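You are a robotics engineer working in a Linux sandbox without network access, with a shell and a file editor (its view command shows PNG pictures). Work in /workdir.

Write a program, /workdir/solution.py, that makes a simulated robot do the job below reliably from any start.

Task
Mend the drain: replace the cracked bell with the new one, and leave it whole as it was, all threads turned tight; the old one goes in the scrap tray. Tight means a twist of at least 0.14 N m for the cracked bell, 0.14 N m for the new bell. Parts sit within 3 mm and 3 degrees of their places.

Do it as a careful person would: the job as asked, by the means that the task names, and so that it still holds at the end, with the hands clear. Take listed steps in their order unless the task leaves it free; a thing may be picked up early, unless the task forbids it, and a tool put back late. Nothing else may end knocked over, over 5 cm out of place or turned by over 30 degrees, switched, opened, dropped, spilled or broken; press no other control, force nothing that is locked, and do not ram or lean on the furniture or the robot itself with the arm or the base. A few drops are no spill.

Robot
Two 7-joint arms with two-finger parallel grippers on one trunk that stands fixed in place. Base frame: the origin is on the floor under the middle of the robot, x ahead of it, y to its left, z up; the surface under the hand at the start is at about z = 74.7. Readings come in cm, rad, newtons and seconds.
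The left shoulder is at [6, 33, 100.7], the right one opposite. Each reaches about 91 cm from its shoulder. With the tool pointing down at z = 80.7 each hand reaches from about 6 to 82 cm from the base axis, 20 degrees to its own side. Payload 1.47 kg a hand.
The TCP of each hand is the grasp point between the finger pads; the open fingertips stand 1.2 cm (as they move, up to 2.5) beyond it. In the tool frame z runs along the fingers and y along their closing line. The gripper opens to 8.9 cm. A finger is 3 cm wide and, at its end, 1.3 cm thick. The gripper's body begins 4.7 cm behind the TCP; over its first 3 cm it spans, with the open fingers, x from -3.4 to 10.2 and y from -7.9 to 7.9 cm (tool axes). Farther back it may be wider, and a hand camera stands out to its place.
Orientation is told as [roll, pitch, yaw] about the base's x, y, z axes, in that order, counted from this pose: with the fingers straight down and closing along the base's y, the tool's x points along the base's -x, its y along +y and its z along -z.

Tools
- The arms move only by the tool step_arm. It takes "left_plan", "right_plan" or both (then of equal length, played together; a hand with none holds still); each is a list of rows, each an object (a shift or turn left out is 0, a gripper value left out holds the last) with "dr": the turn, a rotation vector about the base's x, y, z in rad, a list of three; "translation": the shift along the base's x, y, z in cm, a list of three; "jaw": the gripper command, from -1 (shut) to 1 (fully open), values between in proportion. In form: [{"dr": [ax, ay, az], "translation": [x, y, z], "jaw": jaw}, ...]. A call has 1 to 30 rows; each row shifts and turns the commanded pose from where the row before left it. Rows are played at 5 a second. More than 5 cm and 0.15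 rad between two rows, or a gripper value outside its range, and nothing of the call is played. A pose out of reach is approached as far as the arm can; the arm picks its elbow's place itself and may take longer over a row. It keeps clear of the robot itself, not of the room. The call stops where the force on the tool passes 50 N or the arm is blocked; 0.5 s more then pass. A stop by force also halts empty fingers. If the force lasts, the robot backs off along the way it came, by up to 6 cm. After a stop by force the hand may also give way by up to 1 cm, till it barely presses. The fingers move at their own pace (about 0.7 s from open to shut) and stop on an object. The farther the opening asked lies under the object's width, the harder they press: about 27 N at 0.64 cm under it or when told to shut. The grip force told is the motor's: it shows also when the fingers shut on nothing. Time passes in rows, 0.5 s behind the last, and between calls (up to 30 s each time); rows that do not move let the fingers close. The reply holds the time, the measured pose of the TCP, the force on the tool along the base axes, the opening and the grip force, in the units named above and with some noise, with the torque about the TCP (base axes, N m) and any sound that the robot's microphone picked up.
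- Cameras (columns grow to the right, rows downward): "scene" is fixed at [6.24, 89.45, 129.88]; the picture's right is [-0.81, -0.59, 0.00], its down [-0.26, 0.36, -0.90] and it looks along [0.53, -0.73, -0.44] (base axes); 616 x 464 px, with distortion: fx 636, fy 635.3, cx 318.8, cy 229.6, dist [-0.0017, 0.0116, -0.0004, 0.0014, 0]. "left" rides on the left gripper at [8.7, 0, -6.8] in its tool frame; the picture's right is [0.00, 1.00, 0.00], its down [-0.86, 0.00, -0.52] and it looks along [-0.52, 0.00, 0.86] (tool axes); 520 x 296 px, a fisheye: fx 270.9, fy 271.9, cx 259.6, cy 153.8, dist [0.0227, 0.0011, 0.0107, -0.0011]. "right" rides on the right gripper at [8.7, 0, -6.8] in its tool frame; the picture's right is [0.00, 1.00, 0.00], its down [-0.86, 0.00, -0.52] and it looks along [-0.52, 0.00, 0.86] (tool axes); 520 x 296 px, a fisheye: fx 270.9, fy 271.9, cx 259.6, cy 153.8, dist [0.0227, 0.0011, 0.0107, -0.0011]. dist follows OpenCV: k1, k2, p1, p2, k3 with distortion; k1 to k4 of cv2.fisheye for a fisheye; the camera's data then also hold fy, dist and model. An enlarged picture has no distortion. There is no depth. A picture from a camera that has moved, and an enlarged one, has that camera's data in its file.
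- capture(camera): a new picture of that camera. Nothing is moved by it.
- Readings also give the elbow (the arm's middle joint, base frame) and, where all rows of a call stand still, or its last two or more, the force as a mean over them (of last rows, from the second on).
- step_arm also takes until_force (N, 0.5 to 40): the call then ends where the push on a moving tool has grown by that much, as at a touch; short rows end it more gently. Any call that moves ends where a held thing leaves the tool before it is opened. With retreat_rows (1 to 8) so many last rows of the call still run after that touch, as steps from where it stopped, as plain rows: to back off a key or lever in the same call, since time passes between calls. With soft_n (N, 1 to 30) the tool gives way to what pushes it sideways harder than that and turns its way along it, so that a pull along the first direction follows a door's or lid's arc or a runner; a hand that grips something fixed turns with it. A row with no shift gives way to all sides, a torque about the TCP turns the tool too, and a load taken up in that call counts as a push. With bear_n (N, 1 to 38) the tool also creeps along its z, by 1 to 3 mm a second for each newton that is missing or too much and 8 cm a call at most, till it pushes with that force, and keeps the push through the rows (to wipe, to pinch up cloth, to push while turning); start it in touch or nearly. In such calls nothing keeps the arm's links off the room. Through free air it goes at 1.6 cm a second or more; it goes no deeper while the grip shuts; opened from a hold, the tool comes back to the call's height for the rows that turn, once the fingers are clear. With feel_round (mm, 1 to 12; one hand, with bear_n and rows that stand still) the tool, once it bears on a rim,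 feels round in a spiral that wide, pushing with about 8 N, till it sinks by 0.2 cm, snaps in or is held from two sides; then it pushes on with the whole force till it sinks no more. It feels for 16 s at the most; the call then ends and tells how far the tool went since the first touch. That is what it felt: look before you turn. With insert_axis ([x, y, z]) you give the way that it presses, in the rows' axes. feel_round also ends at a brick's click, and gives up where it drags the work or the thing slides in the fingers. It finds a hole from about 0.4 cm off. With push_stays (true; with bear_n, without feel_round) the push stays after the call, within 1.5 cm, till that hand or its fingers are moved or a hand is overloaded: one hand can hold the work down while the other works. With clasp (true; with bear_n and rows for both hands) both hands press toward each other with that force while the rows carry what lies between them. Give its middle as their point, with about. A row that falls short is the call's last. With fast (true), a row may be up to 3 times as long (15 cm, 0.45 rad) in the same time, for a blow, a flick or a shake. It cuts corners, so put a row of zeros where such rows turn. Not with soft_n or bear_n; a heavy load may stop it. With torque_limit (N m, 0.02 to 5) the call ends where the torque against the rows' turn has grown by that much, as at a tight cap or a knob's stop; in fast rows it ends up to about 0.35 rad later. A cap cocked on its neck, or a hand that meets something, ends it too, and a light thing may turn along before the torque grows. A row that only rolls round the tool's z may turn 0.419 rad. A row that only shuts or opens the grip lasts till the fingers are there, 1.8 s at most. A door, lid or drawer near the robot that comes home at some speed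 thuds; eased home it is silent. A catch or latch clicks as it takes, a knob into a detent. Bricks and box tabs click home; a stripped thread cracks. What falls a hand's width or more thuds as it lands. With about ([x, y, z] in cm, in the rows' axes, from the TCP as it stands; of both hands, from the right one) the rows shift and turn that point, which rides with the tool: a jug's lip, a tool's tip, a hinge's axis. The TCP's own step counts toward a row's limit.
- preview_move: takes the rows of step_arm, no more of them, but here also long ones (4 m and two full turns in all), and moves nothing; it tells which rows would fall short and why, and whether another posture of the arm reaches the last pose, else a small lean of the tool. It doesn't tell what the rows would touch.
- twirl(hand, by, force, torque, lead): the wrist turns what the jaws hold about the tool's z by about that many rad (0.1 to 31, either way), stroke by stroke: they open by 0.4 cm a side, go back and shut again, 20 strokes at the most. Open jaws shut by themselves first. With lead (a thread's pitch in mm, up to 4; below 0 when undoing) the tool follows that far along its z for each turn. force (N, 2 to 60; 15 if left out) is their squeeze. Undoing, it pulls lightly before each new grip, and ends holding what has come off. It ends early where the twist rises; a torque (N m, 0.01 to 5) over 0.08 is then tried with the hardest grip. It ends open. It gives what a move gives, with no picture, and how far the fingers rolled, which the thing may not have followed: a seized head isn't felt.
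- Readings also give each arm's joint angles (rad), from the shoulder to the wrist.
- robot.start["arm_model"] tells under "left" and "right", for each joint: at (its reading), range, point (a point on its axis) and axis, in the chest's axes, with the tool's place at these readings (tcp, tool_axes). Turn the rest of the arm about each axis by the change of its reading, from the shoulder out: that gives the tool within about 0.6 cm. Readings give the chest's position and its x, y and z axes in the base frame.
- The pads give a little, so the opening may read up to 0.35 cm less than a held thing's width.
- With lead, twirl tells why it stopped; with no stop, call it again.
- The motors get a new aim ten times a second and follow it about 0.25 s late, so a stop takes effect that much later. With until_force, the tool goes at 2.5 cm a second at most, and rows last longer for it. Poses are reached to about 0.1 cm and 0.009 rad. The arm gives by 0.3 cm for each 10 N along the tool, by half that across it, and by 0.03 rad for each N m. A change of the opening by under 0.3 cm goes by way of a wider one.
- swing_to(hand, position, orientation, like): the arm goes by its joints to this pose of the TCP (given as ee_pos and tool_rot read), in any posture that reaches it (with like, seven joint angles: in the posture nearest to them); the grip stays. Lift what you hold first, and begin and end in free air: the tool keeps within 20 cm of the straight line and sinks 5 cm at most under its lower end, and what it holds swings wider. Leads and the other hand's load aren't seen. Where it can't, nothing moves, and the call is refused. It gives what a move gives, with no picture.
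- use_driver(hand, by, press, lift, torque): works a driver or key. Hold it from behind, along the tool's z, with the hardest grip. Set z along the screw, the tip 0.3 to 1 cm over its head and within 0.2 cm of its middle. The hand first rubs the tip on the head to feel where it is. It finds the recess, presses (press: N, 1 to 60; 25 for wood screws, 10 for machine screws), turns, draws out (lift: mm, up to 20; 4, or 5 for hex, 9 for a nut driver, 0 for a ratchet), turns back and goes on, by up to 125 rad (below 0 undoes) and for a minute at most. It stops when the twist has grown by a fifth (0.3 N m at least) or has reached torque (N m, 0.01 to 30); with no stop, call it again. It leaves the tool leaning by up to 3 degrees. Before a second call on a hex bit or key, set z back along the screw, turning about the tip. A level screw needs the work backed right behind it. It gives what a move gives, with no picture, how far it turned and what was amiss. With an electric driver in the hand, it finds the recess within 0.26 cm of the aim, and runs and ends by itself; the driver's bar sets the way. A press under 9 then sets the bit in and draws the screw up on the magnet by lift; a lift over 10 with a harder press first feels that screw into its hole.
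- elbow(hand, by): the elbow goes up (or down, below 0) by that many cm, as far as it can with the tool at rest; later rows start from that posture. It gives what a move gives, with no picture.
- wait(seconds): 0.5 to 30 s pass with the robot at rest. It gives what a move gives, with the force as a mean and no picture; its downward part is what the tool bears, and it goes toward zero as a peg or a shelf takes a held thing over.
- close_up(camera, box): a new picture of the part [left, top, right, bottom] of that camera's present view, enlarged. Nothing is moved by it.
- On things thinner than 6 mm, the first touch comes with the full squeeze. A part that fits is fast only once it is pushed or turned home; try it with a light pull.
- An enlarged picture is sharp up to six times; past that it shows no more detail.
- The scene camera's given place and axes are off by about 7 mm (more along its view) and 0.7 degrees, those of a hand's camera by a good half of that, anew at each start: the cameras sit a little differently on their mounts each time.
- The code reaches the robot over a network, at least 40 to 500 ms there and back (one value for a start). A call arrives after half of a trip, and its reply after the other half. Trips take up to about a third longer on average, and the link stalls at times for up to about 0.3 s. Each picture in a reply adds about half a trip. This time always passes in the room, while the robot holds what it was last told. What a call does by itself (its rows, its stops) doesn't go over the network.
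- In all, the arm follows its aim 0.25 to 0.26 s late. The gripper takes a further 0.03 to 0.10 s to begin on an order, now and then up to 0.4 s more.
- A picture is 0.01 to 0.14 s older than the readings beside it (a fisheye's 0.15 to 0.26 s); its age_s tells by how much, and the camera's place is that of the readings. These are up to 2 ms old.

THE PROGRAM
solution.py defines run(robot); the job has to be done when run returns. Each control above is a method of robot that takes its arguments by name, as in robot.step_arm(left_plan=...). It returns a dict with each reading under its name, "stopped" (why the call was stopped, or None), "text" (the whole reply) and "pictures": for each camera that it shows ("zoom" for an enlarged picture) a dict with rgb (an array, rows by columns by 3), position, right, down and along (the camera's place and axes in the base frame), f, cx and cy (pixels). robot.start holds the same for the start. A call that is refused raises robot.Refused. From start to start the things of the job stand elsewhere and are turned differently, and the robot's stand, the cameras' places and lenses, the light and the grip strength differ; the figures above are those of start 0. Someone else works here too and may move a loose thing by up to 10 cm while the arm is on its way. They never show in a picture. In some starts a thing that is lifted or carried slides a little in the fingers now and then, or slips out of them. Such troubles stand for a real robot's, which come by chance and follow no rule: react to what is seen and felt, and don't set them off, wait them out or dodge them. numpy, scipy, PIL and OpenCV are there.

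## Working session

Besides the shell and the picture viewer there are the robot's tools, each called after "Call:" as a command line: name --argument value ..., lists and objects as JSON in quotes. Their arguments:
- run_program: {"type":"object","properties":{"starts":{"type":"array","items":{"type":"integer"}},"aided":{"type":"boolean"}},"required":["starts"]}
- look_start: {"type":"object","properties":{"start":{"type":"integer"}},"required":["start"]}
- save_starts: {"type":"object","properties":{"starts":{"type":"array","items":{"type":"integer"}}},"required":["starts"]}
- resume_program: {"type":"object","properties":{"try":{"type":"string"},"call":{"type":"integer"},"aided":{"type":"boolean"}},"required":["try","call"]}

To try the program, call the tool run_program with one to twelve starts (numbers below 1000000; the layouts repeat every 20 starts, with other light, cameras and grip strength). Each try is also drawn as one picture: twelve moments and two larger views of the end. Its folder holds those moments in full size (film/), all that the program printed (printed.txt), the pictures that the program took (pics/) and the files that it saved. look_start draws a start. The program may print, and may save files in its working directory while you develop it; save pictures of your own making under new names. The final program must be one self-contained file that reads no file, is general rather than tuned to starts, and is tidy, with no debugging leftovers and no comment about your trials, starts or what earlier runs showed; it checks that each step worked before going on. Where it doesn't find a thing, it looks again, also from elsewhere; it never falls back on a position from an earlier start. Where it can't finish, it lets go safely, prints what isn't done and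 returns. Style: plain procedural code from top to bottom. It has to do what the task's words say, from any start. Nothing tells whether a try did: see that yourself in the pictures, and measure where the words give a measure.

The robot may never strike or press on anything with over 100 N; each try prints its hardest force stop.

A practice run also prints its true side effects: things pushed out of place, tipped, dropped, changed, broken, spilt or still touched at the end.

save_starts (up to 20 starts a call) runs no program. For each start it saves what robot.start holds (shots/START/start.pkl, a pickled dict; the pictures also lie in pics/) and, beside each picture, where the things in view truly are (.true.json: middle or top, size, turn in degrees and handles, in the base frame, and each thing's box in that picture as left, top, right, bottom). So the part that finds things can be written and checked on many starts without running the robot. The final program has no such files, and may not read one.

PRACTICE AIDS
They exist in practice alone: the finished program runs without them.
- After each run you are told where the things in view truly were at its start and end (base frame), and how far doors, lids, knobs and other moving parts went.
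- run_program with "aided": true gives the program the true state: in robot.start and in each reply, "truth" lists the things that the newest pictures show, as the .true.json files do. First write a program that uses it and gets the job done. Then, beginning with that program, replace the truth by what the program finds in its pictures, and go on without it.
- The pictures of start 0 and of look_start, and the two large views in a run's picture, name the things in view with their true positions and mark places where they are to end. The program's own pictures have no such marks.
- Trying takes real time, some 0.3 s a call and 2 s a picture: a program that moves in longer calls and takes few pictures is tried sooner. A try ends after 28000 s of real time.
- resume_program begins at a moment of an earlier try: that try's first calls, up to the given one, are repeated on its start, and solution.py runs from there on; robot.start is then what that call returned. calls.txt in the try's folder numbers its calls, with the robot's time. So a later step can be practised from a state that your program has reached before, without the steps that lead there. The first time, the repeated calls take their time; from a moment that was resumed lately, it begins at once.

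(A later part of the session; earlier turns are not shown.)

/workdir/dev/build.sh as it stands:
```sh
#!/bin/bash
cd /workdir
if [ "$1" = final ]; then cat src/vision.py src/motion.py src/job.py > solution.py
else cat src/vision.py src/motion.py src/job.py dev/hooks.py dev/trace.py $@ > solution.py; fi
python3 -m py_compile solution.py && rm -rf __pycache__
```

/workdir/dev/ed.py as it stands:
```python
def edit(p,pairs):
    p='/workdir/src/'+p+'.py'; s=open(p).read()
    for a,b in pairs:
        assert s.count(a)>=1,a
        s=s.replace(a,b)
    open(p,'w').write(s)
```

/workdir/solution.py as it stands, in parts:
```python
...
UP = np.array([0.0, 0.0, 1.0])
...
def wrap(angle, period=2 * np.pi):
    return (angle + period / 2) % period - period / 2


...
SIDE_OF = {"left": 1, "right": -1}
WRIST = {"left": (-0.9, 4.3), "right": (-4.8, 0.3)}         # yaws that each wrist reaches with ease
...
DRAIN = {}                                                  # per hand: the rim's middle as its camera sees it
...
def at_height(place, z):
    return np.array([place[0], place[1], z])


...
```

```bash
cd /workdir; cat dev/loop.py dev/hooks.py dev/trace.py dev/sab.py | head -220; ls runs/025_start37 runs/025_start37/pics | head -30; tail -30 runs/025_start37/out.txt | cut -c1-250
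```

```text
# ================= dev: repeat the steps
def mend(robot,steps):
    guess=find_drain(robot); survey_drain(robot,'left',guess)
    for name in ("cover", "basket", "cracked bell"): LAST[name] = seat("left", name)
    keep=dict(RATE)
    for names,n in ((['cover','basket'],CYCLES[0]),(['basket'],CYCLES[1])):
        RATE.update(keep); name=names[0]
        for _ in range(n):
            if not(set_aside(robot,'left',names) and put_back(robot,'left',name)): break
        RATE.clear()
        if not set_aside(robot,'left',names) and flat_distance(LAST[name],DRAIN['left'])<11: return name
    if not CYCLES[2]: return 'loop end'
    RATE.update(keep)
    LAST["new bell"] = DRAIN["left"] + [-6, -23, 0]; DRAIN["right"] = DRAIN["left"]
    LAST["tray"] = find_tray(robot, "right", LAST["new bell"]); survey_drain(robot, "right", DRAIN["left"])
    for _ in range(CYCLES[3] if len(CYCLES)>3 else 0):
        if not scrap_old_bell(robot,'right'): return 'scrap'
        RATE.clear(); name='cracked bell'; hold=take(robot,'right',name,*find(robot,'right',name,True))
        if hold is None: return 'retake'
        spot=DRAIN['right']+[0,0,-8.55+.3] if hold['by_handle'] else at_height(DRAIN['right']+[-12,-30,0],table_height('right'))
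        carry(robot,'right',hold,spot,0.) and lower(robot,'right',hold,spot,0.); let_go(robot,'right',False); RATE.update(keep)
    if not scrap_old_bell(robot,'right') and flat_distance(LAST['cracked bell'],DRAIN['left'])<11: return 'scrap'
    for _ in range(CYCLES[2] if CYCLES[2]>0 else 0):
        if not fit_new_bell(robot,'right'): return 'fit'
        RATE.clear()
        if not set_aside(robot,'right',['new bell']): return 'aside'
        RATE.update(keep)
    return 'loop end'


# ================= dev hooks
import pickle, builtins, traceback
LOG=[];OUT=[];TAG=['']
def say(*a): OUT.append(' '.join(str(np.round(x,2)) if isinstance(x,(np.ndarray,float)) else str(x) for x in a))
class Spy:
    def __init__(s,robot): s.r=robot; s.start=robot.start; s.Refused=robot.Refused; s.n=0; s.hook=None
    def __getattr__(s,k):
        f=getattr(s.r,k)
        def g(**kw):
            if s.hook: kw=s.hook(k,kw) or kw
            r=f(**kw); s.n+=1
            if k=='capture':
                h=kw['camera']; p=dict(r['pictures'][h]); p['rgb']=cv2.imencode('.png',p['rgb'])[1]
                R=dict(READ); R.update({a:b for a,b in r.items() if a.startswith(('left_','right_'))})
                LOG.append(dict(tag=TAG[0],hand=h,pic=p,truth=r.get('truth',[]),pos=np.array(R.get(h+'_ee_pos',0)),rpy=R.get(h+'_tool_rot'),w=R.get(h+'_grip_width'),mount=MOUNT.get(h,np.zeros(6)).copy(),tone=TONE.get(h),call=s.n))
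                say(' pic',len(LOG)-1,h,'call',s.n)
            elif k=='step_arm':
                h='left' if 'left_plan' in kw else 'right'
                extra=[l[:190] for l in r['text'].split('\n') if not l.startswith(('left_','right_','chest','clock','left joints','right joints','stops so far'))]; extra=['TOUCH' if 'changed by as much' in l else l for l in extra]
                say('  #%d'%s.n,h[0],len(kw[h+'_plan']),{a:b for a,b in kw.items() if not a.endswith('plan')} or '','t',r['clock'],r[h+'_ee_pos'],r[h+'_tool_rot'],'F',r[h+'_wrist_force'],'Tz',r[h+'_ft_torque'][2],'w',r[h+'_grip_width'],extra or '')
            return r
        return g
def dump():
    pickle.dump(LOG,open('log.pkl','wb')); open('out.txt','w').write('\n'.join(OUT))
def T(e,n):
    for t in e:
        if n in t['name']: return t
import copy
STEP=['',0];SNAP={};STEPS='set_aside scrap_old_bell fit_new_bell put_back'.split()
def _wrap(name,fmt):
    f=globals()[name]
    def g(*a,**k):
        old=TAG[0]; TAG[0]=name+' '+' '.join(x if isinstance(x,str) else x[0] for x in a if isinstance(x,str) and x not in('left','right') or name=='set_aside' and isinstance(x,list))
        if fmt=='io': say('>',TAG[0])
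        if name in STEPS: STEP[:]=[TAG[0].strip(),0]; SNAP[TAG[0].strip()]=(a[0].n,copy.deepcopy({k:globals()[k] for k in 'TONE MOUNT YAW DRAIN LAST TURNED HOME'.split()}),name,a[1:])
        if name=='find': SNAP[a[0].n]=(a[0].n,copy.deepcopy({k:globals()[k] for k in 'TONE MOUNT YAW DRAIN LAST TURNED HOME'.split()}),*SNAP[STEP[0]][2:]); say(' at call',a[0].n)
        r=f(*a,**k)
        if name=='find':
            t=_truth(a[2]); tt='TRUE %s tilt %s'%(np.round(np.array(t['centre'])-DRAIN[a[1]],1),t['tilt']) if t else 'TRUE ?'
            say('< find','None' if r is None else 'ok tilt %.0f err %.1f'%(np.degrees(tilt_of(r[0][1])),np.linalg.norm(r[0][0]+r[0][1]*t['size'][2]/2-t['centre']) if t else -1),tt)
        elif fmt=='io': say('<',name,r if not isinstance(r,(tuple,dict)) else 'ok')
        else: fmt(r,*a,**k)
        TAG[0]=old; return r
    globals()[name]=g
def _truth(name):
    t=T(LOG[-1]['truth'],name) if LOG and name!='rim' else None
    return t
def _search(r,name,views,middle,spread,axis=UP,sway=0.):
    (foot,ax),s=r; t=_truth(name); e=''
    if t: e='err %s ttilt %s tyaw %s'%(np.round(foot+ax*t['size'][2]/2-t['centre'],2),t['tilt'],t['yaw'])
    say(' search',name,len(views),'v spread',np.round(spread,1).tolist(),'sway %.2f'%sway,'->',foot,'tilt %.1f'%np.degrees(tilt_of(ax)),'score %.2f'%s,e)
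_wrap('search',_search)
_wrap('calibrate',lambda r,h,*a:say(' calib',h,r,MOUNT[h][:3],np.degrees(MOUNT[h][3:])))
_wrap('pattern_yaw',lambda r,*a:say(' yaw %.1f'%np.degrees(r)))
_wrap('bar_direction',lambda r,*a:say(' bar %.1f %.0f'%(np.degrees(r[0]),r[1])))
_wrap('match_tray',lambda r,*a:say(' tray',r[0],r[1]))
_wrap('twist',lambda r,*a:say(' twist %.3f'%r,YAW))
_wrap('measure_hold',lambda r,rb,h,hold:say(' hold',r,hold['foot'],hold['axis'],'%.1f'%np.degrees(hold['yaw'])))
for _n in 'find grip_handle grip_body unscrew tighten tip_towards_upright carry lower let_go set_aside scrap_old_bell fit_new_bell put_back free_spots find_tray'.split(): _wrap(_n,'io')
_run=run
def run(robot):
    robot=Spy(robot)
    if 'sabotage' in globals(): sabotage(robot)
    try:
        if 'RESUME' in globals():
            n,state,name,args=pickle.loads(RESUME); note(robot.start); robot.n=n
            for k in state: globals()[k].update(state[k])
            builtins.print('step:',globals()[name](robot,*args))
        else: _run(robot)
    except Exception: say(traceback.format_exc()); builtins.print('CRASH',traceback.format_exc()[-120:])
    dump(); pickle.dump(SNAP,open('snap.pkl','wb'))

# ================= dev: simulated slip-outs
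def sabotage(robot):
    rng=np.random.default_rng(int(robot.start['pictures']['left']['rgb'].sum())%100003+SEED); count={}
    def hook(k,kw):
        if k!='step_arm' or len(kw)>1 or not SNAP: return None
        key=list(kw)[0]; h=key.split('_')[0]; step=STEP[0]
        if TAG[0].split(' ')[0] not in('carry','lower','scrap_old_bell') or READ[h+'_grasp_force']<8 or READ[h+'_grip_width']<0.3: return None
        if STEP[1]>=MOST: return None
        rows=kw[key]
        for i in range(len(rows)):
            q=np.abs(tool_pose(h)[0]+np.sum([r['translation'] for r in rows[:i+1]],0)-DRAIN[h])[:2].max()
            if ZONE[0]<q<ZONE[1] and rng.random()<RATE.get(step,0):
                STEP[1]+=1
                rows=[dict(r) for r in rows[:i+3]]; rows[i]['jaw']=jaw(READ[h+'_grip_width']+1.2)
                rows+=[{'translation':[0,0,0]}]*(i+3-len(rows))+[{'jaw':-1}]
                p=tool_pose(h)[0]+np.sum([r['translation'] for r in rows[:i+1]],0)-DRAIN[h]
                say('DROP',step,np.round(p,1))
                return {key:rows}
    robot.hook=hook
runs/025_start37:
calls.txt
film
film.png
log.pkl
out.txt
pics
printed.txt
snap.pkl
solution.py

runs/025_start37/pics:
000_left.json
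000_left.png
000_right.json
000_right.png
000_scene.json
000_scene.png
003_left.json
003_left.png
007_left.json
007_left.png
013_left.json
013_left.png
016_left.json
016_left.png
020_left.json
020_left.png
023_left.json
023_left.png
 at call 270
  #271 r 4  t 428.1 [52.25, -2.48, 100.38] [0.0, -0.001, 0.005] F [0.4, -1.2, 0.0] Tz -0.01 w 2.88 
 pic 61 right call 273
  #274 r 4  t 430.8 [48.61, -11.37, 103.63] [0.002, -0.001, 0.004] F [1.0, 0.2, -0.6] Tz 0.02 w 2.88 
 pic 62 right call 276
 search cracked bell 2 v spread [22.0, 26.0, 0.5] sway 0.00 -> [57.77 -2.32 76.23] tilt 0.0 score 0.92 err [0.27 0.08 1.13] ttilt 180 tyaw -175.0
 search cracked bell 2 v spread [1.0, 1.0, 0.6] sway 0.00 -> [43.69 14.02 78.55] tilt 0.0 score 0.05 err [-13.81  16.42   3.45] ttilt 180 tyaw -175.0
 search cracked bell 2 v spread [10, 10, 6] sway 3.14 -> [56.    9.57 83.63] tilt 118.0 score 0.37 err [-3.62 11.98  5.01] ttilt 180 tyaw -175.0
 search cracked bell 2 v spread [2.5, 2.5, 2.5] sway 0.70 -> [56.05  9.66 83.54] tilt 117.9 score 0.37 err [-3.57 12.06  4.91] ttilt 180 tyaw -175.0
 search cracked bell 2 v spread [2.5, 2.5, 2.5] sway 0.70 -> [53.25  9.51 81.78] tilt 62.0 score 0.40 err [-2.13 11.92  5.41] ttilt 180 tyaw -175.0
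 search cracked bell 2 v spread [18.0, 20.0, 3.5] sway 3.14 -> [57.57 -2.38 77.12] tilt 2.0 score 0.92 err [-0.02  0.01  2.02] ttilt 180 tyaw -175.0
 search cracked bell 2 v spread [2.5, 2.5, 2.5] sway 0.70 -> [57.57 -2.38 77.12] tilt 2.0 score 0.92 err [-0.02  0.01  2.02] ttilt 180 tyaw -175.0
 search cracked bell 2 v spread [2.5, 2.5, 2.5] sway 0.70 -> [57.5  -2.35 80.13] tilt 178.8 score 0.89 err [0.03 0.   0.23] ttilt 180 tyaw -175.0
 bar 91.5 3
 bar 117.0 6
 bar 118.5 4
< find ok tilt 179 err 0.2 TRUE [ 12.5 -17.5 -10.1] tilt 180
 bar 126.0 20
> grip_body cracked bell
  #277 r 30  t 459.2 [58.31, -5.65, 97.36] [-0.138, -0.334, 2.48] F [-0.2, 0.7, 0.4] Tz 0.0 w 8.9 
  #278 r 3  t 460.4 [59.34, -5.09, 96.79] [-0.002, -0.399, 2.073] F [-0.4, 0.1, 0.0] Tz 0.01 w 8.9 
  #279 r 4  t 461.9 [58.8, -4.96, 86.13] [0.0, -0.4, 2.086] F [-0.6, -0.1, 0.0] Tz 0.03 w 8.9 
 pic 63 right call 281
 search cracked bell 1 v spread [1.0, 1.0, 1.0] sway 0.25 -> [57.5  -2.29 79.93] tilt 179.7 score 0.83 err [0.01 0.12 0.03] ttilt 180 tyaw -175.0
  #282 r 4  t 465.4 [58.86, -5.11, 96.54] [0.0, -0.398, 2.084] F [0.8, 0.7, 0.4] Tz 0.02 w 8.9 
  #283 r 15  t 468.5 [59.52, -2.47, 96.5] [0.028, -0.316, 3.093] F [-0.1, 0.1, 0.0] Tz 0.02 w 8.9 ['right hand out of reach, approached as far as the arm can: row 11 (row 11: the arm is stretched; short by 0.3 cm and 0.087 rad)']
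  #284 r 5  t 469.9 [59.43, -1.89, 88.98] [0.019, -0.365, -2.897] F [-0.6, 0.2, 0.5] Tz 0.01 w 8.9 ['right hand out of reach, approached as far as the arm can: row 4 (row 4: the arm is stretched; short by 2.5 cm and 0.105 rad)']
< grip_body None
  #285 l 1  t 470.7 [37.05, 48.03, 104.59] [-0.004, 0.003, 0.0] F [0.3, -0.3, 0.5] Tz 0.0 w 3.76 
  #286 r 6  t 471.5 [59.25, -1.92, 89.75] [0.019, -0.367, -2.897] F [-0.4, 0.8, -0.3] Tz 0.02 w 8.9 ['right hand out of reach, approached as far as the arm can: row 1 (row 1: the arm is stretched; short by 1.9 cm and 0.0 rad)']
```

```bash
cd /workdir; grep -n "find\|DROP\|search" runs/025_start38/out.txt | tail -62 | cut -c1-170
```

```text
725: search cracked bell 2 v spread [2.5, 2.5, 2.5] sway 0.70 -> [43.83 -9.04 76.95] tilt 28.7 score 0.60 err [-1.02 -0.01  1.56] ttilt 149 tyaw -85.0
726: search cracked bell 2 v spread [2.5, 2.5, 2.5] sway 0.70 -> [42.95 -9.04 79.74] tilt 179.4 score 0.57 err [-0.74  0.04 -0.16] ttilt 149 tyaw -85.0
730:< find ok tilt 179 err 0.8 TRUE [  3.8 -24.2 -10. ] tilt 149
733:> find cracked bell
739: search cracked bell 2 v spread [22.0, 26.0, 0.5] sway 0.00 -> [33.62  6.12 75.53] tilt 0.0 score 0.28 err [-10.08  15.22   0.43] ttilt 149 tyaw -85.0
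740: search cracked bell 2 v spread [1.0, 1.0, 0.6] sway 0.00 -> [39.07 15.95 79.73] tilt 0.0 score 0.04 err [-4.63 25.05  4.63] ttilt 149 tyaw -85.0
741: search cracked bell 2 v spread [10, 10, 6] sway 3.14 -> [33.96  6.51 82.69] tilt 123.0 score 0.46 err [-9.76 13.6   3.89] ttilt 149 tyaw -85.0
742: search cracked bell 2 v spread [2.5, 2.5, 2.5] sway 0.70 -> [33.56  4.38 85.48] tilt 128.3 score 0.52 err [-10.12  11.6    6.49] ttilt 149 tyaw -85.0
743: search cracked bell 2 v spread [2.5, 2.5, 2.5] sway 0.70 -> [33.08  0.76 83.84] tilt 66.9 score 0.40 err [-10.61  12.07   7.28] ttilt 149 tyaw -85.0
744: search cracked bell 2 v spread [18.0, 20.0, 3.5] sway 3.14 -> [33.73  4.09 75.26] tilt 58.5 score 0.43 err [-10.09  15.24  -0.99] ttilt 149 tyaw -85.0
745: search cracked bell 2 v spread [2.5, 2.5, 2.5] sway 0.70 -> [34.06  5.76 72.51] tilt 63.5 score 0.46 err [-9.6  17.   -3.92] ttilt 149 tyaw -85.0
746: search cracked bell 2 v spread [2.5, 2.5, 2.5] sway 0.70 -> [34.44  9.11 78.67] tilt 122.7 score 0.27 err [-9.28 16.19 -0.13] ttilt 149 tyaw -85.0
752: search cracked bell 2 v spread [22.0, 26.0, 0.5] sway 0.00 -> [34.67  7.38 74.3 ] tilt 0.0 score 0.23 err [-9.03 16.48 -0.8 ] ttilt 149 tyaw -85.0
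753: search cracked bell 2 v spread [1.0, 1.0, 0.6] sway 0.00 -> [39.4 16.6 79.2] tilt 0.0 score 0.05 err [-4.3 25.7  4.1] ttilt 149 tyaw -85.0
754: search cracked bell 2 v spread [10, 10, 6] sway 3.14 -> [28.69 22.83 80.06] tilt 70.3 score 0.37 err [-12.75  31.96   3.37] ttilt 149 tyaw -85.0
755: search cracked bell 2 v spread [2.5, 2.5, 2.5] sway 0.70 -> [28.89 22.98 79.8 ] tilt 68.3 score 0.36 err [-12.58  32.06   3.18] ttilt 149 tyaw -85.0
756: search cracked bell 2 v spread [2.5, 2.5, 2.5] sway 0.70 -> [33.65 25.59 76.97] tilt 93.8 score 0.48 err [-12.35  35.35  -0.69] ttilt 149 tyaw -85.0
757: search cracked bell 2 v spread [18.0, 20.0, 3.5] sway 3.14 -> [33.67  3.49 78.46] tilt 73.6 score 0.51 err [-10.01  14.89   1.64] ttilt 149 tyaw -85.0
758: search cracked bell 2 v spread [2.5, 2.5, 2.5] sway 0.70 -> [33.7   3.53 78.34] tilt 73.5 score 0.52 err [-9.99 14.93  1.52] ttilt 149 tyaw -85.0
759: search cracked bell 2 v spread [2.5, 2.5, 2.5] sway 0.70 -> [35.11  7.69 77.79] tilt 120.8 score 0.49 err [-8.49 14.73 -0.94] ttilt 149 tyaw -85.0
765: search cracked bell 2 v spread [22.0, 26.0, 0.5] sway 0.00 -> [ 44.12 -10.75  74.95] tilt 0.0 score 0.37 err [ 0.42 -1.65 -0.15] ttilt 149 tyaw -85.0
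766: search cracked bell 2 v spread [1.0, 1.0, 0.6] sway 0.00 -> [39.06 16.36 78.05] tilt 0.0 score 0.04 err [-4.64 25.46  2.95] ttilt 149 tyaw -85.0
767: search cracked bell 2 v spread [10, 10, 6] sway 3.14 -> [29.96 24.75 81.49] tilt 87.2 score 0.38 err [-11.44  33.17   4.11] ttilt 149 tyaw -85.0
768: search cracked bell 2 v spread [2.5, 2.5, 2.5] sway 0.70 -> [30.76 27.17 78.46] tilt 88.7 score 0.34 err [-10.61  35.73   1.02] ttilt 149 tyaw -85.0
769: search cracked bell 2 v spread [2.5, 2.5, 2.5] sway 0.70 -> [34.17 22.64 82.38] tilt 98.9 score 0.30 err [-11.71  32.68   4.51] ttilt 149 tyaw -85.0
770: search cracked bell 2 v spread [18.0, 20.0, 3.5] sway 3.14 -> [30.34 26.4  80.17] tilt 90.1 score 0.32 err [-11.11  34.65   2.67] ttilt 149 tyaw -85.0
771: search cracked bell 2 v spread [2.5, 2.5, 2.5] sway 0.70 -> [30.75 27.11 78.49] tilt 88.1 score 0.36 err [-10.62  35.66   1.07] ttilt 149 tyaw -85.0
772: search cracked bell 2 v spread [2.5, 2.5, 2.5] sway 0.70 -> [34.82 23.15 80.92] tilt 98.1 score 0.32 err [-11.02  33.29   3.08] ttilt 149 tyaw -85.0
778: search cracked bell 2 v spread [22.0, 26.0, 0.5] sway 0.00 -> [44.97 -6.78 74.42] tilt 0.0 score 0.30 err [ 1.27  2.32 -0.68] ttilt 149 tyaw -85.0
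779: search cracked bell 2 v spread [1.0, 1.0, 0.6] sway 0.00 -> [40.84 16.52 77.63] tilt 0.0 score 0.13 err [-2.86 25.62  2.53] ttilt 149 tyaw -85.0
780: search cracked bell 2 v spread [10, 10, 6] sway 3.14 -> [34.29  7.87 81.66] tilt 142.1 score 0.45 err [-9.37 15.49  2.27] ttilt 149 tyaw -85.0
781: search cracked bell 2 v spread [2.5, 2.5, 2.5] sway 0.70 -> [34.28  7.85 81.67] tilt 142.1 score 0.46 err [-9.39 15.48  2.28] ttilt 149 tyaw -85.0
782: search cracked bell 2 v spread [2.5, 2.5, 2.5] sway 0.70 -> [33.37  2.72 76.96] tilt 47.4 score 0.60 err [-10.24  13.59   1.09] ttilt 149 tyaw -85.0
783: search cracked bell 2 v spread [18.0, 20.0, 3.5] sway 3.14 -> [42.28 -9.42 79.54] tilt 114.7 score 0.44 err [-0.39  1.61  1.03] ttilt 149 tyaw -85.0
784: search cracked bell 2 v spread [2.5, 2.5, 2.5] sway 0.70 -> [42.36 -9.36 79.47] tilt 114.5 score 0.42 err [-0.33  1.67  0.98] ttilt 149 tyaw -85.0
785: search cracked bell 2 v spread [2.5, 2.5, 2.5] sway 0.70 -> [43.81 -9.11 77.37] tilt 37.7 score 0.31 err [-1.32 -0.38  1.77] ttilt 149 tyaw -85.0
793: search cracked bell 2 v spread [22.0, 26.0, 0.5] sway 0.00 -> [36.73  7.63 73.  ] tilt 0.0 score 0.17 err [-6.97 16.73 -2.1 ] ttilt 149 tyaw -85.0
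794: search cracked bell 2 v spread [1.0, 1.0, 0.6] sway 0.00 -> [41.12 14.11 79.29] tilt 0.0 score 0.04 err [-2.58 23.21  4.19] ttilt 149 tyaw -85.0
795: search cracked bell 2 v spread [10, 10, 6] sway 3.14 -> [30.48 25.81 79.  ] tilt 89.0 score 0.43 err [-10.93  34.18   1.55] ttilt 149 tyaw -85.0
796: search cracked bell 2 v spread [2.5, 2.5, 2.5] sway 0.70 -> [30.76 26.48 78.21] tilt 90.9 score 0.45 err [-10.65  34.86   0.67] ttilt 149 tyaw -85.0
797: search cracked bell 2 v spread [2.5, 2.5, 2.5] sway 0.70 -> [30.88 21.96 83.47] tilt 114.4 score 0.36 err [-15.01  31.1    4.98] ttilt 149 tyaw -85.0
798: search cracked bell 2 v spread [18.0, 20.0, 3.5] sway 3.14 -> [34.45 14.86 76.04] tilt 62.1 score 0.46 err [-7.13 23.94 -0.34] ttilt 149 tyaw -85.0
799: search cracked bell 2 v spread [2.5, 2.5, 2.5] sway 0.70 -> [34.89 13.84 74.91] tilt 64.3 score 0.49 err [-6.65 22.95 -1.55] ttilt 149 tyaw -85.0
800: search cracked bell 2 v spread [2.5, 2.5, 2.5] sway 0.70 -> [39.14 15.25 76.07] tilt 127.1 score 0.48 err [-6.17 23.32 -2.88] ttilt 149 tyaw -85.0
806: search cracked bell 2 v spread [22.0, 26.0, 0.5] sway 0.00 -> [43.32 -9.04 76.02] tilt 0.0 score 0.56 err [-0.38  0.06  0.92] ttilt 149 tyaw -85.0
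807: search cracked bell 2 v spread [1.0, 1.0, 0.6] sway 0.00 -> [38.9  15.68 79.86] tilt 0.0 score 0.04 err [-4.8  24.78  4.76] ttilt 149 tyaw -85.0
808: search cracked bell 2 v spread [10, 10, 6] sway 3.14 -> [39.37  6.73 82.83] tilt 127.3 score 0.42 err [-4.34 13.92  3.87] ttilt 149 tyaw -85.0
809: search cracked bell 2 v spread [2.5, 2.5, 2.5] sway 0.70 -> [39.51  6.75 82.8 ] tilt 127.3 score 0.44 err [-4.2  13.94  3.85] ttilt 149 tyaw -85.0
810: search cracked bell 2 v spread [2.5, 2.5, 2.5] sway 0.70 -> [37.5   1.49 81.33] tilt 62.7 score 0.30 err [-6.55 12.69  4.93] ttilt 149 tyaw -85.0
811: search cracked bell 2 v spread [18.0, 20.0, 3.5] sway 3.14 -> [42.35 -9.13 79.4 ] tilt 148.5 score 0.64 err [-0.1   0.07 -0.15] ttilt 149 tyaw -85.0
812: search cracked bell 2 v spread [2.5, 2.5, 2.5] sway 0.70 -> [42.35 -9.13 79.4 ] tilt 148.5 score 0.64 err [-0.1   0.07 -0.14] ttilt 149 tyaw -85.0
813: search cracked bell 2 v spread [2.5, 2.5, 2.5] sway 0.70 -> [43.85 -9.02 76.84] tilt 28.6 score 0.59 err [-0.99  0.    1.45] ttilt 149 tyaw -85.0
822: search cracked bell 2 v spread [22.0, 26.0, 0.5] sway 0.00 -> [33.63  6.08 75.61] tilt 0.0 score 0.28 err [-10.07  15.18   0.51] ttilt 149 tyaw -85.0
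823: search cracked bell 2 v spread [1.0, 1.0, 0.6] sway 0.00 -> [39.23 16.58 79.2 ] tilt 0.0 score 0.04 err [-4.47 25.68  4.1 ] ttilt 149 tyaw -85.0
824: search cracked bell 2 v spread [10, 10, 6] sway 3.14 -> [33.59  6.36 82.94] tilt 123.1 score 0.41 err [-10.13  13.45   4.13] ttilt 149 tyaw -85.0
825: search cracked bell 2 v spread [2.5, 2.5, 2.5] sway 0.70 -> [33.24  4.14 85.82] tilt 128.6 score 0.45 err [-10.43  11.37   6.83] ttilt 149 tyaw -85.0
826: search cracked bell 2 v spread [2.5, 2.5, 2.5] sway 0.70 -> [33.55  1.3  79.41] tilt 62.4 score 0.36 err [-10.16  12.53   3.02] ttilt 149 tyaw -85.0
827: search cracked bell 2 v spread [18.0, 20.0, 3.5] sway 3.14 -> [33.58  6.25 83.1 ] tilt 123.2 score 0.42 err [-10.14  13.34   4.29] ttilt 149 tyaw -85.0
828: search cracked bell 2 v spread [2.5, 2.5, 2.5] sway 0.70 -> [33.48  4.29 85.61] tilt 128.5 score 0.47 err [-10.2   11.51   6.62] ttilt 149 tyaw -85.0
829: search cracked bell 2 v spread [2.5, 2.5, 2.5] sway 0.70 -> [33.56  1.3  79.42] tilt 62.4 score 0.37 err [-10.14  12.52   3.03] ttilt 149 tyaw -85.0
831:< find None TRUE [  3.8 -24.2 -10. ] tilt 149
839:    RATE.clear(); name='cracked bell'; hold=take(robot,'right',name,*find(robot,'right',name,True))
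```

```bash
cd /workdir; sed -n 700,740p runs/025_start38/out.txt | cut -c1-200; sed -n 802,815p runs/025_start38/out.txt | cut -c1-170; cat dev/S.py | head -40
```

```text
 bar 162.0 17
  #393 r 13  t 799.9 [28.39, 2.68, 100.49] [0.003, -0.002, -0.002] F [0.0, 0.3, 0.7] Tz -0.01 w 8.9 
 pic 88 right call 395
  #396 r 4  t 803.0 [24.44, -6.32, 103.52] [0.003, -0.002, 0.0] F [0.2, -0.3, 0.0] Tz -0.02 w 8.9 
 pic 89 right call 398
 search cracked bell 2 v spread [22.0, 26.0, 0.5] sway 0.00 -> [32.88 29.2  74.5 ] tilt 0.0 score 0.09 err [-10.82  38.3   -0.6 ] ttilt 149 tyaw -85.0
 search cracked bell 2 v spread [1.0, 1.0, 0.6] sway 0.00 -> [38.91 15.82 80.14] tilt 0.0 score 0.06 err [-4.79 24.92  5.04] ttilt 149 tyaw -85.0
 search cracked bell 2 v spread [10, 10, 6] sway 3.14 -> [30.23 25.24 79.58] tilt 87.8 score 0.55 err [-11.18  33.6    2.17] ttilt 149 tyaw -85.0
 search cracked bell 2 v spread [2.5, 2.5, 2.5] sway 0.70 -> [30.39 25.61 79.22] tilt 88.0 score 0.55 err [-11.02  33.97   1.81] ttilt 149 tyaw -85.0
 search cracked bell 2 v spread [2.5, 2.5, 2.5] sway 0.70 -> [33.34 24.17 79.57] tilt 95.3 score 0.47 err [-12.6   34.08   1.85] ttilt 149 tyaw -85.0
 search cracked bell 2 v spread [18.0, 20.0, 3.5] sway 3.14 -> [29.28 23.06 81.79] tilt 86.1 score 0.51 err [-12.17  31.37   4.45] ttilt 149 tyaw -85.0
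 search cracked bell 2 v spread [2.5, 2.5, 2.5] sway 0.70 -> [30.45 25.73 79.11] tilt 87.8 score 0.55 err [-10.97  34.09   1.7 ] ttilt 149 tyaw -85.0
 search cracked bell 2 v spread [2.5, 2.5, 2.5] sway 0.70 -> [32.42 21.93 82.25] tilt 96.2 score 0.30 err [-13.5   31.92   4.49] ttilt 149 tyaw -85.0
 bar 85.5 31
 bar 147.0 10
  #399 r 9  t 824.1 [48.99, -4.92, 100.52] [0.0, 0.003, 0.0] F [-0.1, -0.7, 0.2] Tz 0.01 w 8.9 
 pic 90 right call 401
  #402 r 4  t 827.1 [44.82, -13.81, 103.43] [0.002, 0.0, 0.002] F [0.4, -0.1, -0.2] Tz 0.0 w 8.9 
 pic 91 right call 404
 search cracked bell 2 v spread [22.0, 26.0, 0.5] sway 0.00 -> [42.99 -9.07 76.58] tilt 0.0 score 0.50 err [-0.71  0.03  1.48] ttilt 149 tyaw -85.0
 search cracked bell 2 v spread [1.0, 1.0, 0.6] sway 0.00 -> [38.88 15.12 77.02] tilt 0.0 score 0.05 err [-4.82 24.22  1.92] ttilt 149 tyaw -85.0
 search cracked bell 2 v spread [10, 10, 6] sway 3.14 -> [39.06  6.82 82.72] tilt 127.3 score 0.42 err [-4.64 14.01  3.76] ttilt 149 tyaw -85.0
 search cracked bell 2 v spread [2.5, 2.5, 2.5] sway 0.70 -> [39.07  6.77 82.79] tilt 127.3 score 0.41 err [-4.64 13.96  3.84] ttilt 149 tyaw -85.0
 search cracked bell 2 v spread [2.5, 2.5, 2.5] sway 0.70 -> [39.74  2.44 79.01] tilt 62.3 score 0.42 err [-3.95 13.67  2.63] ttilt 149 tyaw -85.0
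 search cracked bell 2 v spread [18.0, 20.0, 3.5] sway 3.14 -> [43.83 -9.03 76.96] tilt 28.7 score 0.59 err [-1.02 -0.01  1.56] ttilt 149 tyaw -85.0
 search cracked bell 2 v spread [2.5, 2.5, 2.5] sway 0.70 -> [43.83 -9.04 76.95] tilt 28.7 score 0.60 err [-1.02 -0.01  1.56] ttilt 149 tyaw -85.0
 search cracked bell 2 v spread [2.5, 2.5, 2.5] sway 0.70 -> [42.95 -9.04 79.74] tilt 179.4 score 0.57 err [-0.74  0.04 -0.16] ttilt 149 tyaw -85.0
 bar 112.5 1
 bar 91.5 9
 bar 112.5 1
< find ok tilt 179 err 0.8 TRUE [  3.8 -24.2 -10. ] tilt 149
 tray [44.96 -8.56 76.64] 0.5769765
< scrap_old_bell True
> find cracked bell
 at call 404
  #405 r 3  t 850.2 [38.04, -9.12, 100.53] [0.0, 0.0, -0.002] F [0.3, -0.7, -0.9] Tz 0.01 w 8.9 
 pic 92 right call 407
  #408 r 4  t 854.0 [33.89, -17.9, 103.45] [0.0, -0.009, 0.0] F [0.2, 0.7, -0.2] Tz 0.02 w 8.9 
 pic 93 right call 410
 search cracked bell 2 v spread [22.0, 26.0, 0.5] sway 0.00 -> [33.62  6.12 75.53] tilt 0.0 score 0.28 err [-10.08  15.22   0.43] ttilt 149 tyaw -85.0
 search cracked bell 2 v spread [1.0, 1.0, 0.6] sway 0.00 -> [39.07 15.95 79.73] tilt 0.0 score 0.04 err [-4.63 25.05  4.63] ttilt 149 tyaw -85.0
  #435 r 9  t 996.5 [48.94, -4.86, 100.41] [0.0, 0.004, 0.0] F [-0.2, 0.2, 1.0] Tz 0.01 w 8.9 
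 pic 102 right call 437
  #438 r 4  t 999.5 [44.85, -13.95, 103.58] [0.004, 0.002, 0.0] F [0.0, -0.4, 0.5] Tz -0.01 w 8.9 
 pic 103 right call 440
 search cracked bell 2 v spread [22.0, 26.0, 0.5] sway 0.00 -> [43.32 -9.04 76.02] tilt 0.0 score 0.56 err [-0.38  0.06  0.92] ttilt 149 tyaw -85.0
 search cracked bell 2 v spread [1.0, 1.0, 0.6] sway 0.00 -> [38.9  15.68 79.86] tilt 0.0 score 0.04 err [-4.8  24.78  4.76] ttilt 149 tyaw -85.0
 search cracked bell 2 v spread [10, 10, 6] sway 3.14 -> [39.37  6.73 82.83] tilt 127.3 score 0.42 err [-4.34 13.92  3.87] ttilt 149 tyaw -85.0
 search cracked bell 2 v spread [2.5, 2.5, 2.5] sway 0.70 -> [39.51  6.75 82.8 ] tilt 127.3 score 0.44 err [-4.2  13.94  3.85] ttilt 149 tyaw -85.0
 search cracked bell 2 v spread [2.5, 2.5, 2.5] sway 0.70 -> [37.5   1.49 81.33] tilt 62.7 score 0.30 err [-6.55 12.69  4.93] ttilt 149 tyaw -85.0
 search cracked bell 2 v spread [18.0, 20.0, 3.5] sway 3.14 -> [42.35 -9.13 79.4 ] tilt 148.5 score 0.64 err [-0.1   0.07 -0.15] ttilt 149 tyaw -85.0
 search cracked bell 2 v spread [2.5, 2.5, 2.5] sway 0.70 -> [42.35 -9.13 79.4 ] tilt 148.5 score 0.64 err [-0.1   0.07 -0.14] ttilt 149 tyaw -85.0
 search cracked bell 2 v spread [2.5, 2.5, 2.5] sway 0.70 -> [43.85 -9.02 76.84] tilt 28.6 score 0.59 err [-0.99  0.    1.45] ttilt 149 tyaw -85.0
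 bar 112.5 3
 bar 19.5 12
import types,sys,pickle,numpy as np,cv2,glob,time
from geo import load,tr,mont
np.set_printoptions(precision=2,suppress=True,linewidth=200)
V=types.ModuleType('V'); exec(''.join(open('/workdir/src/%s.py'%n).read() for n in('vision','motion','job')),V.__dict__)
def lview(e):
    h=e['hand']; V.MOUNT[h]=e['mount']
    if e['tone'] is not None: V.TONE[h]=e['tone']
    V.READ[h+'_ee_pos']=e['pos']; V.READ[h+'_tool_rot']=e['rpy']; V.READ[h+'_grip_width']=e['w']
    return V.make_view(h,e['pic'])
def drain(run):
    for s in pickle.load(open(f'/workdir/runs/{run}/snap.pkl','rb')).values(): V.DRAIN.update(s[1]['DRAIN'])
def draw(e,v,name=None,pose=None,txt='',s=1):
    im=cv2.resize(e['pic']['rgb'],None,fx=s,fy=s,interpolation=cv2.INTER_CUBIC)
    if pose is not None:
        _,uv,n,sh=V.edge_points(name,pose[0][None],pose[1][None],v,0.1)
        for p in uv[sh]: cv2.circle(im,tuple(np.round(((p+.5)*s-.5)*16).astype(int).tolist()),14,(255,0,255),-1,cv2.LINE_AA,4)
    cv2.putText(im,txt,(3,14),0,.45,(255,255,0),1)
    return im
```

```bash
cd /workdir/dev; cat > /tmp/e1.py <<'EOF'
from ed import edit
edit('job',[
("""    facing = np.mean(WRIST[hand]) + wrap(np.arctan2(-axis[1], -axis[0]) - np.mean(WRIST[hand]))
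    on_end = np.sin(tilt) < 0.14
""","""    on_end = np.sin(tilt) < 0.14
    facing = np.mean(WRIST[hand]) + wrap(np.arctan2(-axis[1], -axis[0]) - np.mean(WRIST[hand]))
    facing = SIDE_OF[hand] * np.pi / 2 if on_end else facing
"""),
("""        for middle, spread in ((DRAIN[hand] - UP, [10, 10, 6]), (at_height(near, table + 4.5), [18, 20, 3.5])):
""","""        lying = at_height(near, table + 4.5)
        for middle, spread in ((DRAIN[hand] - UP, [10, 10, 6]), (lying, [18, 20, 3.5]), (lying, [5, 5, 3.5])):
"""),
])
EOF
PYTHONPATH=. python3 /tmp/e1.py; cd ..; dev/build.sh final; python3 -m pyflakes solution.py 2>&1 | head; awk 'length>120' solution.py | head; wc solution.py
```

```text
python3.13: No module named pyflakes
 1109  7399 55403 solution.py
```

Call:
run_program --starts '[100,101,102,103,104,105]'

```text
start 100: the program ran to its end; ended at 1205 s after 355 calls; force stops 0; side effects: none; picture: runs/026_start100/film.png
truly, at the start (base frame, cm): strainer basket middle [45.0, 15.0, 85.2], turned -90.0 degrees; slotted drain cover middle [45.0, 15.0, 87.9], turned -90.0 degrees; new bell middle [42.6, -11.1, 77.1], turned -159.0 degrees; trap scrap top [58.3, -6.6, 75.1], turned -116.0 degrees; round bean tin middle [40.0, 51.0, 75.8], turned -90.0 degrees; leaflet middle [73.0, 31.0, 88.0], turned -100.0 degrees; scrap tray middle [58.3, -6.6, 76.2], turned -116.0 degrees
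truly, at the end (base frame, cm): strainer basket middle [36.0, 38.0, 76.0], turned -91.0 degrees; slotted drain cover middle [54.1, 38.0, 75.9], turned -90.0 degrees; new bell middle [42.6, -11.1, 77.1], turned -159.0 degrees; cracked bell middle [45.0, 15.0, 81.4], turned -90.0 degrees; trap scrap top [58.3, -6.6, 75.1], turned -116.0 degrees; round bean tin middle [40.0, 51.0, 75.8], turned -90.0 degrees; green gift box right inner wall middle [42.0, 62.9, 74.8], turned to 0.0 degrees (shut 90.0, open 0.0); green gift box right wall top middle [42.0, 66.3, 74.8], turned to 0.0 degrees (shut 90.0, open 0.0); green gift box right outer wall middle [42.0, 69.7, 74.8], turned to -0.0 degrees (shut 90.0, open 0.0); green gift box right front ear middle [33.3, 70.7, 74.8], turned to -0.0 degrees (shut 90.0, open 0.0); green gift box right back ear middle [50.6, 70.7, 74.8], turned to 0.0 degrees (shut 90.0, open 0.0); scrap tray middle [58.3, -6.6, 76.2], turned -116.0 degrees; green gift box right lid wing middle [59.6, 71.4, 74.8], turned to 0.0 degrees (shut 90.0, open 0.0); leaflet middle [73.0, 31.0, 88.0], turned -100.0 degrees
truly, parts that move: green gift box right inner wall turns from 90 (shut) to 0 (open) degrees: 0 at the start, 0 to 0 on the way, 0 at the end; green gift box right wall top turns from 90 (shut) to 0 (open) degrees: 0 at the start, 0 to 0 on the way, 0 at the end; green gift box right outer wall turns from 90 (shut) to 0 (open) degrees: -0 at the start, -0 to -0 on the way, -0 at the end; green gift box right back ear turns from 90 (shut) to 0 (open) degrees: 0 at the start, 0 to 0 on the way, 0 at the end; green gift box right lid wing turns from 90 (shut) to 0 (open) degrees: 0 at the start, 0 to 0 on the way, 0 at the end; green gift box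 right front ear turns from 90 (shut) to 0 (open) degrees: -0 at the start, -0 to -0 on the way, -0 at the end
Stopped: the cracked bell could not be brought to the tray. Not done: put the cracked bell in the tray, fit the new bell, put back the basket, put back the cover.

start 101: the program ran to its end; ended at 495 s after 302 calls; force stops 0; side effects: none; picture: runs/026_start101/film.png
truly, at the start (base frame, cm): strainer basket middle [45.0, 10.0, 85.2], turned -90.0 degrees; slotted drain cover middle [45.0, 10.0, 87.9], turned -90.0 degrees; new bell middle [38.7, -16.2, 77.1], turned -139.0 degrees; trap scrap top [54.9, -13.2, 75.1], turned -89.0 degrees; scrap tray middle [54.9, -13.2, 76.2], turned -89.0 degrees; brass finial middle [34.5, -38.5, 75.7], turned 90.0 degrees; brass finial middle [41.0, -38.5, 75.7], turned 90.0 degrees; brass finial middle [47.5, -38.5, 75.7], turned 90.0 degrees
truly, at the end (base frame, cm): strainer basket middle [45.1, 10.0, 85.2], turned -90.0 degrees; slotted drain cover middle [45.0, 9.9, 87.9], turned -89.0 degrees; cracked bell middle [55.1, -13.4, 77.5], turned 0.0 degrees; trap scrap top [54.9, -13.2, 75.1], turned -89.0 degrees; brass finial middle [34.5, -38.5, 75.7], turned 90.0 degrees; brass finial middle [41.0, -38.5, 75.7], turned 90.0 degrees; brass finial middle [47.5, -38.5, 75.7], turned 90.0 degrees; scrap tray middle [54.9, -13.2, 76.2], turned -89.0 degrees; leaflet middle [67.8, 29.6, 88.0], turned -94.0 degrees; brass finial middle [54.0, -38.5, 75.7], turned 90.0 degrees; square wooden plate middle [38.5, -51.5, 76.6], turned -90.0 degrees; shelf rest middle [46.5, -51.5, 75.4], turned -90.0 degrees; square wooden plate middle [54.5, -51.5, 76.6], turned -90.0 degrees
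truly, parts that move: green gift box right inner wall turns from 90 (shut) to 0 (open) degrees: 0 at the start, 0 to 0 on the way, 0 at the end; green gift box right wall top turns from 90 (shut) to 0 (open) degrees: 0 at the start, 0 to 0 on the way, 0 at the end; green gift box right outer wall turns from 90 (shut) to 0 (open) degrees: -0 at the start, -0 to -0 on the way, -0 at the end; green gift box right back ear turns from 90 (shut) to 0 (open) degrees: 0 at the start, 0 to 0 on the way, 0 at the end; green gift box right lid wing turns from 90 (shut) to 0 (open) degrees: 0 at the start, 0 to 0 on the way, 0 at the end; green gift box right front ear turns from 90 (shut) to 0 (open) degrees: -0 at the start, -0 to -0 on the way, -0 at the end; green gift box back wall turns from 90 (shut) to 0 (open) degrees: -0 at the start, -0 to -0 on the way, -0 at the end; green gift box lid turns from 90 (shut) to 0 (open) degrees: -0 at the start, -0 to -0 on the way, -0 at the end
The drain is mended.

start 102: the program ran to its end; ended at 374 s after 272 calls; force stops 0; side effects: none; picture: runs/026_start102/film.png
truly, at the start (base frame, cm): strainer basket middle [45.0, 10.0, 85.2], turned -90.0 degrees; slotted drain cover middle [45.0, 10.0, 87.9], turned -90.0 degrees; new bell middle [41.0, -15.7, 77.1], turned 151.0 degrees; trap scrap top [63.6, -8.8, 75.1], turned -57.0 degrees
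truly, at the end (base frame, cm): strainer basket middle [45.0, 9.9, 85.2], turned -90.0 degrees; slotted drain cover middle [45.1, 10.0, 87.9], turned -90.0 degrees; cracked bell middle [63.7, -9.3, 77.5], turned 0.0 degrees; trap scrap top [63.6, -8.8, 75.1], turned -57.0 degrees; brass finial middle [34.5, -38.5, 75.7], turned 90.0 degrees; brass finial middle [41.0, -38.5, 75.7], turned 90.0 degrees; brass finial middle [47.5, -38.5, 75.7], turned 90.0 degrees; brass finial middle [54.0, -38.5, 75.7], turned 90.0 degrees; scrap tray middle [63.6, -8.8, 76.2], turned -57.0 degrees; square wooden plate middle [38.5, -51.5, 76.6], turned -90.0 degrees; leaflet middle [70.4, 33.5, 88.0], turned -92.0 degrees; shelf rest middle [46.5, -51.5, 75.4], turned -90.0 degrees; square wooden plate middle [54.5, -51.5, 76.6], turned -90.0 degrees
truly, parts that move: green gift box right inner wall turns from 90 (shut) to 0 (open) degrees: 0 at the start, 0 to 0 on the way, 0 at the end; green gift box right wall top turns from 90 (shut) to 0 (open) degrees: 0 at the start, 0 to 0 on the way, 0 at the end; green gift box right back ear turns from 90 (shut) to 0 (open) degrees: 0 at the start, 0 to 0 on the way, 0 at the end; green gift box right outer wall turns from 90 (shut) to 0 (open) degrees: -0 at the start, -0 to -0 on the way, -0 at the end; green gift box right lid wing turns from 90 (shut) to 0 (open) degrees: 0 at the start, 0 to 0 on the way, 0 at the end; green gift box right front ear turns from 90 (shut) to 0 (open) degrees: -0 at the start, -0 to -0 on the way, -0 at the end; green gift box back wall turns from 90 (shut) to 0 (open) degrees: -0 at the start, -0 to -0 on the way, -0 at the end; green gift box lid turns from 90 (shut) to 0 (open) degrees: -0 at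 the start, -0 to -0 on the way, -0 at the end
The drain is mended.

start 103: the program ran to its end; ended at 567 s after 348 calls; force stops 0; side effects: none; picture: runs/026_start103/film.png
truly, at the start (base frame, cm): strainer basket middle [40.0, 10.0, 85.2], turned -90.0 degrees; slotted drain cover middle [40.0, 10.0, 87.9], turned -90.0 degrees; new bell middle [29.9, -6.9, 77.1], turned 37.0 degrees; trap scrap top [47.9, -11.4, 75.1], turned -71.0 degrees; scrap tray middle [47.9, -11.4, 76.2], turned -71.0 degrees; leaflet middle [61.0, 24.5, 88.0], turned -85.0 degrees; brass finial middle [42.5, -38.5, 75.7], turned 90.0 degrees; brass finial middle [49.0, -38.5, 75.7], turned 90.0 degrees; brass finial middle [36.0, -38.5, 75.7], turned 90.0 degrees; brass finial middle [29.5, -38.5, 75.7], turned 90.0 degrees; round bean tin middle [35.0, 46.0, 75.8], turned -90.0 degrees
truly, at the end (base frame, cm): strainer basket middle [40.0, 9.9, 85.2], turned -90.0 degrees; slotted drain cover middle [40.0, 9.9, 87.9], turned -90.0 degrees; cracked bell middle [47.5, -12.2, 77.5], turned 0.0 degrees; trap scrap top [47.9, -11.4, 75.1], turned -71.0 degrees; brass finial middle [29.5, -38.5, 75.7], turned 90.0 degrees; leaflet middle [61.0, 24.5, 88.0], turned -85.0 degrees; brass finial middle [36.0, -38.5, 75.7], turned 90.0 degrees; brass finial middle [42.5, -38.5, 75.7], turned 90.0 degrees; scrap tray middle [47.9, -11.4, 76.2], turned -71.0 degrees; brass finial middle [49.0, -38.5, 75.7], turned 90.0 degrees; square wooden plate middle [33.5, -51.5, 76.6], turned -90.0 degrees; shelf rest middle [41.5, -51.5, 75.4], turned -90.0 degrees; square wooden plate middle [49.5, -51.5, 76.6], turned -90.0 degrees
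truly, parts that move: green gift box right inner wall turns from 90 (shut) to 0 (open) degrees: 0 at the start, 0 to 0 on the way, 0 at the end; green gift box right wall top turns from 90 (shut) to 0 (open) degrees: 0 at the start, 0 to 0 on the way, 0 at the end; green gift box right outer wall turns from 90 (shut) to 0 (open) degrees: -0 at the start, -0 to -0 on the way, -0 at the end; green gift box right back ear turns from 90 (shut) to 0 (open) degrees: 0 at the start, 0 to 0 on the way, 0 at the end; green gift box right lid wing turns from 90 (shut) to 0 (open) degrees: 0 at the start, 0 to 0 on the way, 0 at the end; green gift box right front ear turns from 90 (shut) to 0 (open) degrees: -0 at the start, -0 to -0 on the way, -0 at the end
The drain is mended.

start 104: the program ran to its end; ended at 364 s after 265 calls; force stops 0; side effects: none; picture: runs/026_start104/film.png
truly, at the start (base frame, cm): strainer basket middle [40.0, 10.0, 85.2], turned -90.0 degrees; slotted drain cover middle [40.0, 10.0, 87.9], turned -90.0 degrees; new bell middle [28.0, -8.0, 77.1], turned -172.0 degrees; trap scrap top [53.9, -13.4, 75.1], turned -127.0 degrees; scrap tray middle [53.9, -13.4, 76.2], turned -127.0 degrees; leaflet middle [62.2, 30.5, 88.0], turned -89.0 degrees; brass finial middle [36.0, -38.5, 75.7], turned 90.0 degrees; brass finial middle [42.5, -38.5, 75.7], turned 90.0 degrees; brass finial middle [29.5, -38.5, 75.7], turned 90.0 degrees; brass finial middle [49.0, -38.5, 75.7], turned 90.0 degrees; round bean tin middle [35.0, 46.0, 75.8], turned -90.0 degrees
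truly, at the end (base frame, cm): strainer basket middle [40.0, 9.9, 85.2], turned -90.0 degrees; slotted drain cover middle [40.1, 10.0, 87.9], turned -90.0 degrees; cracked bell middle [53.7, -13.7, 77.5], turned 0.0 degrees; trap scrap top [53.9, -13.4, 75.1], turned -127.0 degrees; brass finial middle [29.5, -38.5, 75.7], turned 90.0 degrees; brass finial middle [36.0, -38.5, 75.7], turned 90.0 degrees; brass finial middle [42.5, -38.5, 75.7], turned 90.0 degrees; leaflet middle [62.2, 30.5, 88.0], turned -89.0 degrees; brass finial middle [49.0, -38.5, 75.7], turned 90.0 degrees; scrap tray middle [53.9, -13.4, 76.2], turned -127.0 degrees; square wooden plate middle [33.5, -51.5, 76.6], turned -90.0 degrees; shelf rest middle [41.5, -51.5, 75.4], turned -90.0 degrees; square wooden plate middle [49.5, -51.5, 76.6], turned -90.0 degrees
truly, parts that move: green gift box right inner wall turns from 90 (shut) to 0 (open) degrees: 0 at the start, 0 to 0 on the way, 0 at the end; green gift box right wall top turns from 90 (shut) to 0 (open) degrees: 0 at the start, 0 to 0 on the way, 0 at the end; green gift box right outer wall turns from 90 (shut) to 0 (open) degrees: -0 at the start, -0 to -0 on the way, -0 at the end; green gift box right back ear turns from 90 (shut) to 0 (open) degrees: 0 at the start, 0 to 0 on the way, 0 at the end; green gift box right lid wing turns from 90 (shut) to 0 (open) degrees: 0 at the start, 0 to 0 on the way, 0 at the end; green gift box right front ear turns from 90 (shut) to 0 (open) degrees: -0 at the start, -0 to -0 on the way, -0 at the end; green gift box back wall turns from 90 (shut) to 0 (open) degrees: -0 at the start, -0 to -0 on the way, -0 at the end
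The drain is mended.

start 105: the program ran to its end; ended at 458 s after 289 calls; force stops 0; side effects: none; picture: runs/026_start105/film.png
truly, at the start (base frame, cm): strainer basket middle [40.0, 10.0, 85.2], turned -90.0 degrees; slotted drain cover middle [40.0, 10.0, 87.9], turned -90.0 degrees; new bell middle [29.0, -11.1, 77.1], turned -47.0 degrees; trap scrap top [48.7, -14.1, 75.1], turned -98.0 degrees; scrap tray middle [48.7, -14.1, 76.2], turned -98.0 degrees; leaflet middle [62.7, 26.0, 88.0], turned -79.0 degrees; brass finial middle [42.5, -38.5, 75.7], turned 90.0 degrees; brass finial middle [49.0, -38.5, 75.7], turned 90.0 degrees; brass finial middle [36.0, -38.5, 75.7], turned 90.0 degrees; round bean tin middle [35.0, 46.0, 75.8], turned -90.0 degrees; brass finial middle [29.5, -38.5, 75.7], turned 90.0 degrees
truly, at the end (base frame, cm): strainer basket middle [40.0, 9.9, 85.2], turned -90.0 degrees; slotted drain cover middle [40.0, 9.9, 87.9], turned -90.0 degrees; cracked bell middle [48.5, -14.5, 77.5], turned 0.0 degrees; trap scrap top [48.8, -14.1, 75.1], turned -97.0 degrees; brass finial middle [29.5, -38.5, 75.7], turned 90.0 degrees; brass finial middle [36.0, -38.5, 75.7], turned 90.0 degrees; brass finial middle [42.5, -38.5, 75.7], turned 90.0 degrees; leaflet middle [62.7, 26.0, 88.0], turned -79.0 degrees; scrap tray middle [48.8, -14.1, 76.2], turned -97.0 degrees; brass finial middle [49.0, -38.5, 75.7], turned 90.0 degrees; square wooden plate middle [33.5, -51.5, 76.6], turned -90.0 degrees; shelf rest middle [41.5, -51.5, 75.4], turned -90.0 degrees; square wooden plate middle [49.5, -51.5, 76.6], turned -90.0 degrees
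truly, parts that move: green gift box right inner wall turns from 90 (shut) to 0 (open) degrees: 0 at the start, 0 to 0 on the way, 0 at the end; green gift box right wall top turns from 90 (shut) to 0 (open) degrees: 0 at the start, 0 to 0 on the way, 0 at the end; green gift box right outer wall turns from 90 (shut) to 0 (open) degrees: -0 at the start, -0 to -0 on the way, -0 at the end; green gift box right back ear turns from 90 (shut) to 0 (open) degrees: 0 at the start, 0 to 0 on the way, 0 at the end; green gift box right lid wing turns from 90 (shut) to 0 (open) degrees: 0 at the start, 0 to 0 on the way, 0 at the end; green gift box right front ear turns from 90 (shut) to 0 (open) degrees: -0 at the start, -0 to -0 on the way, -0 at the end
The drain is mended.
```

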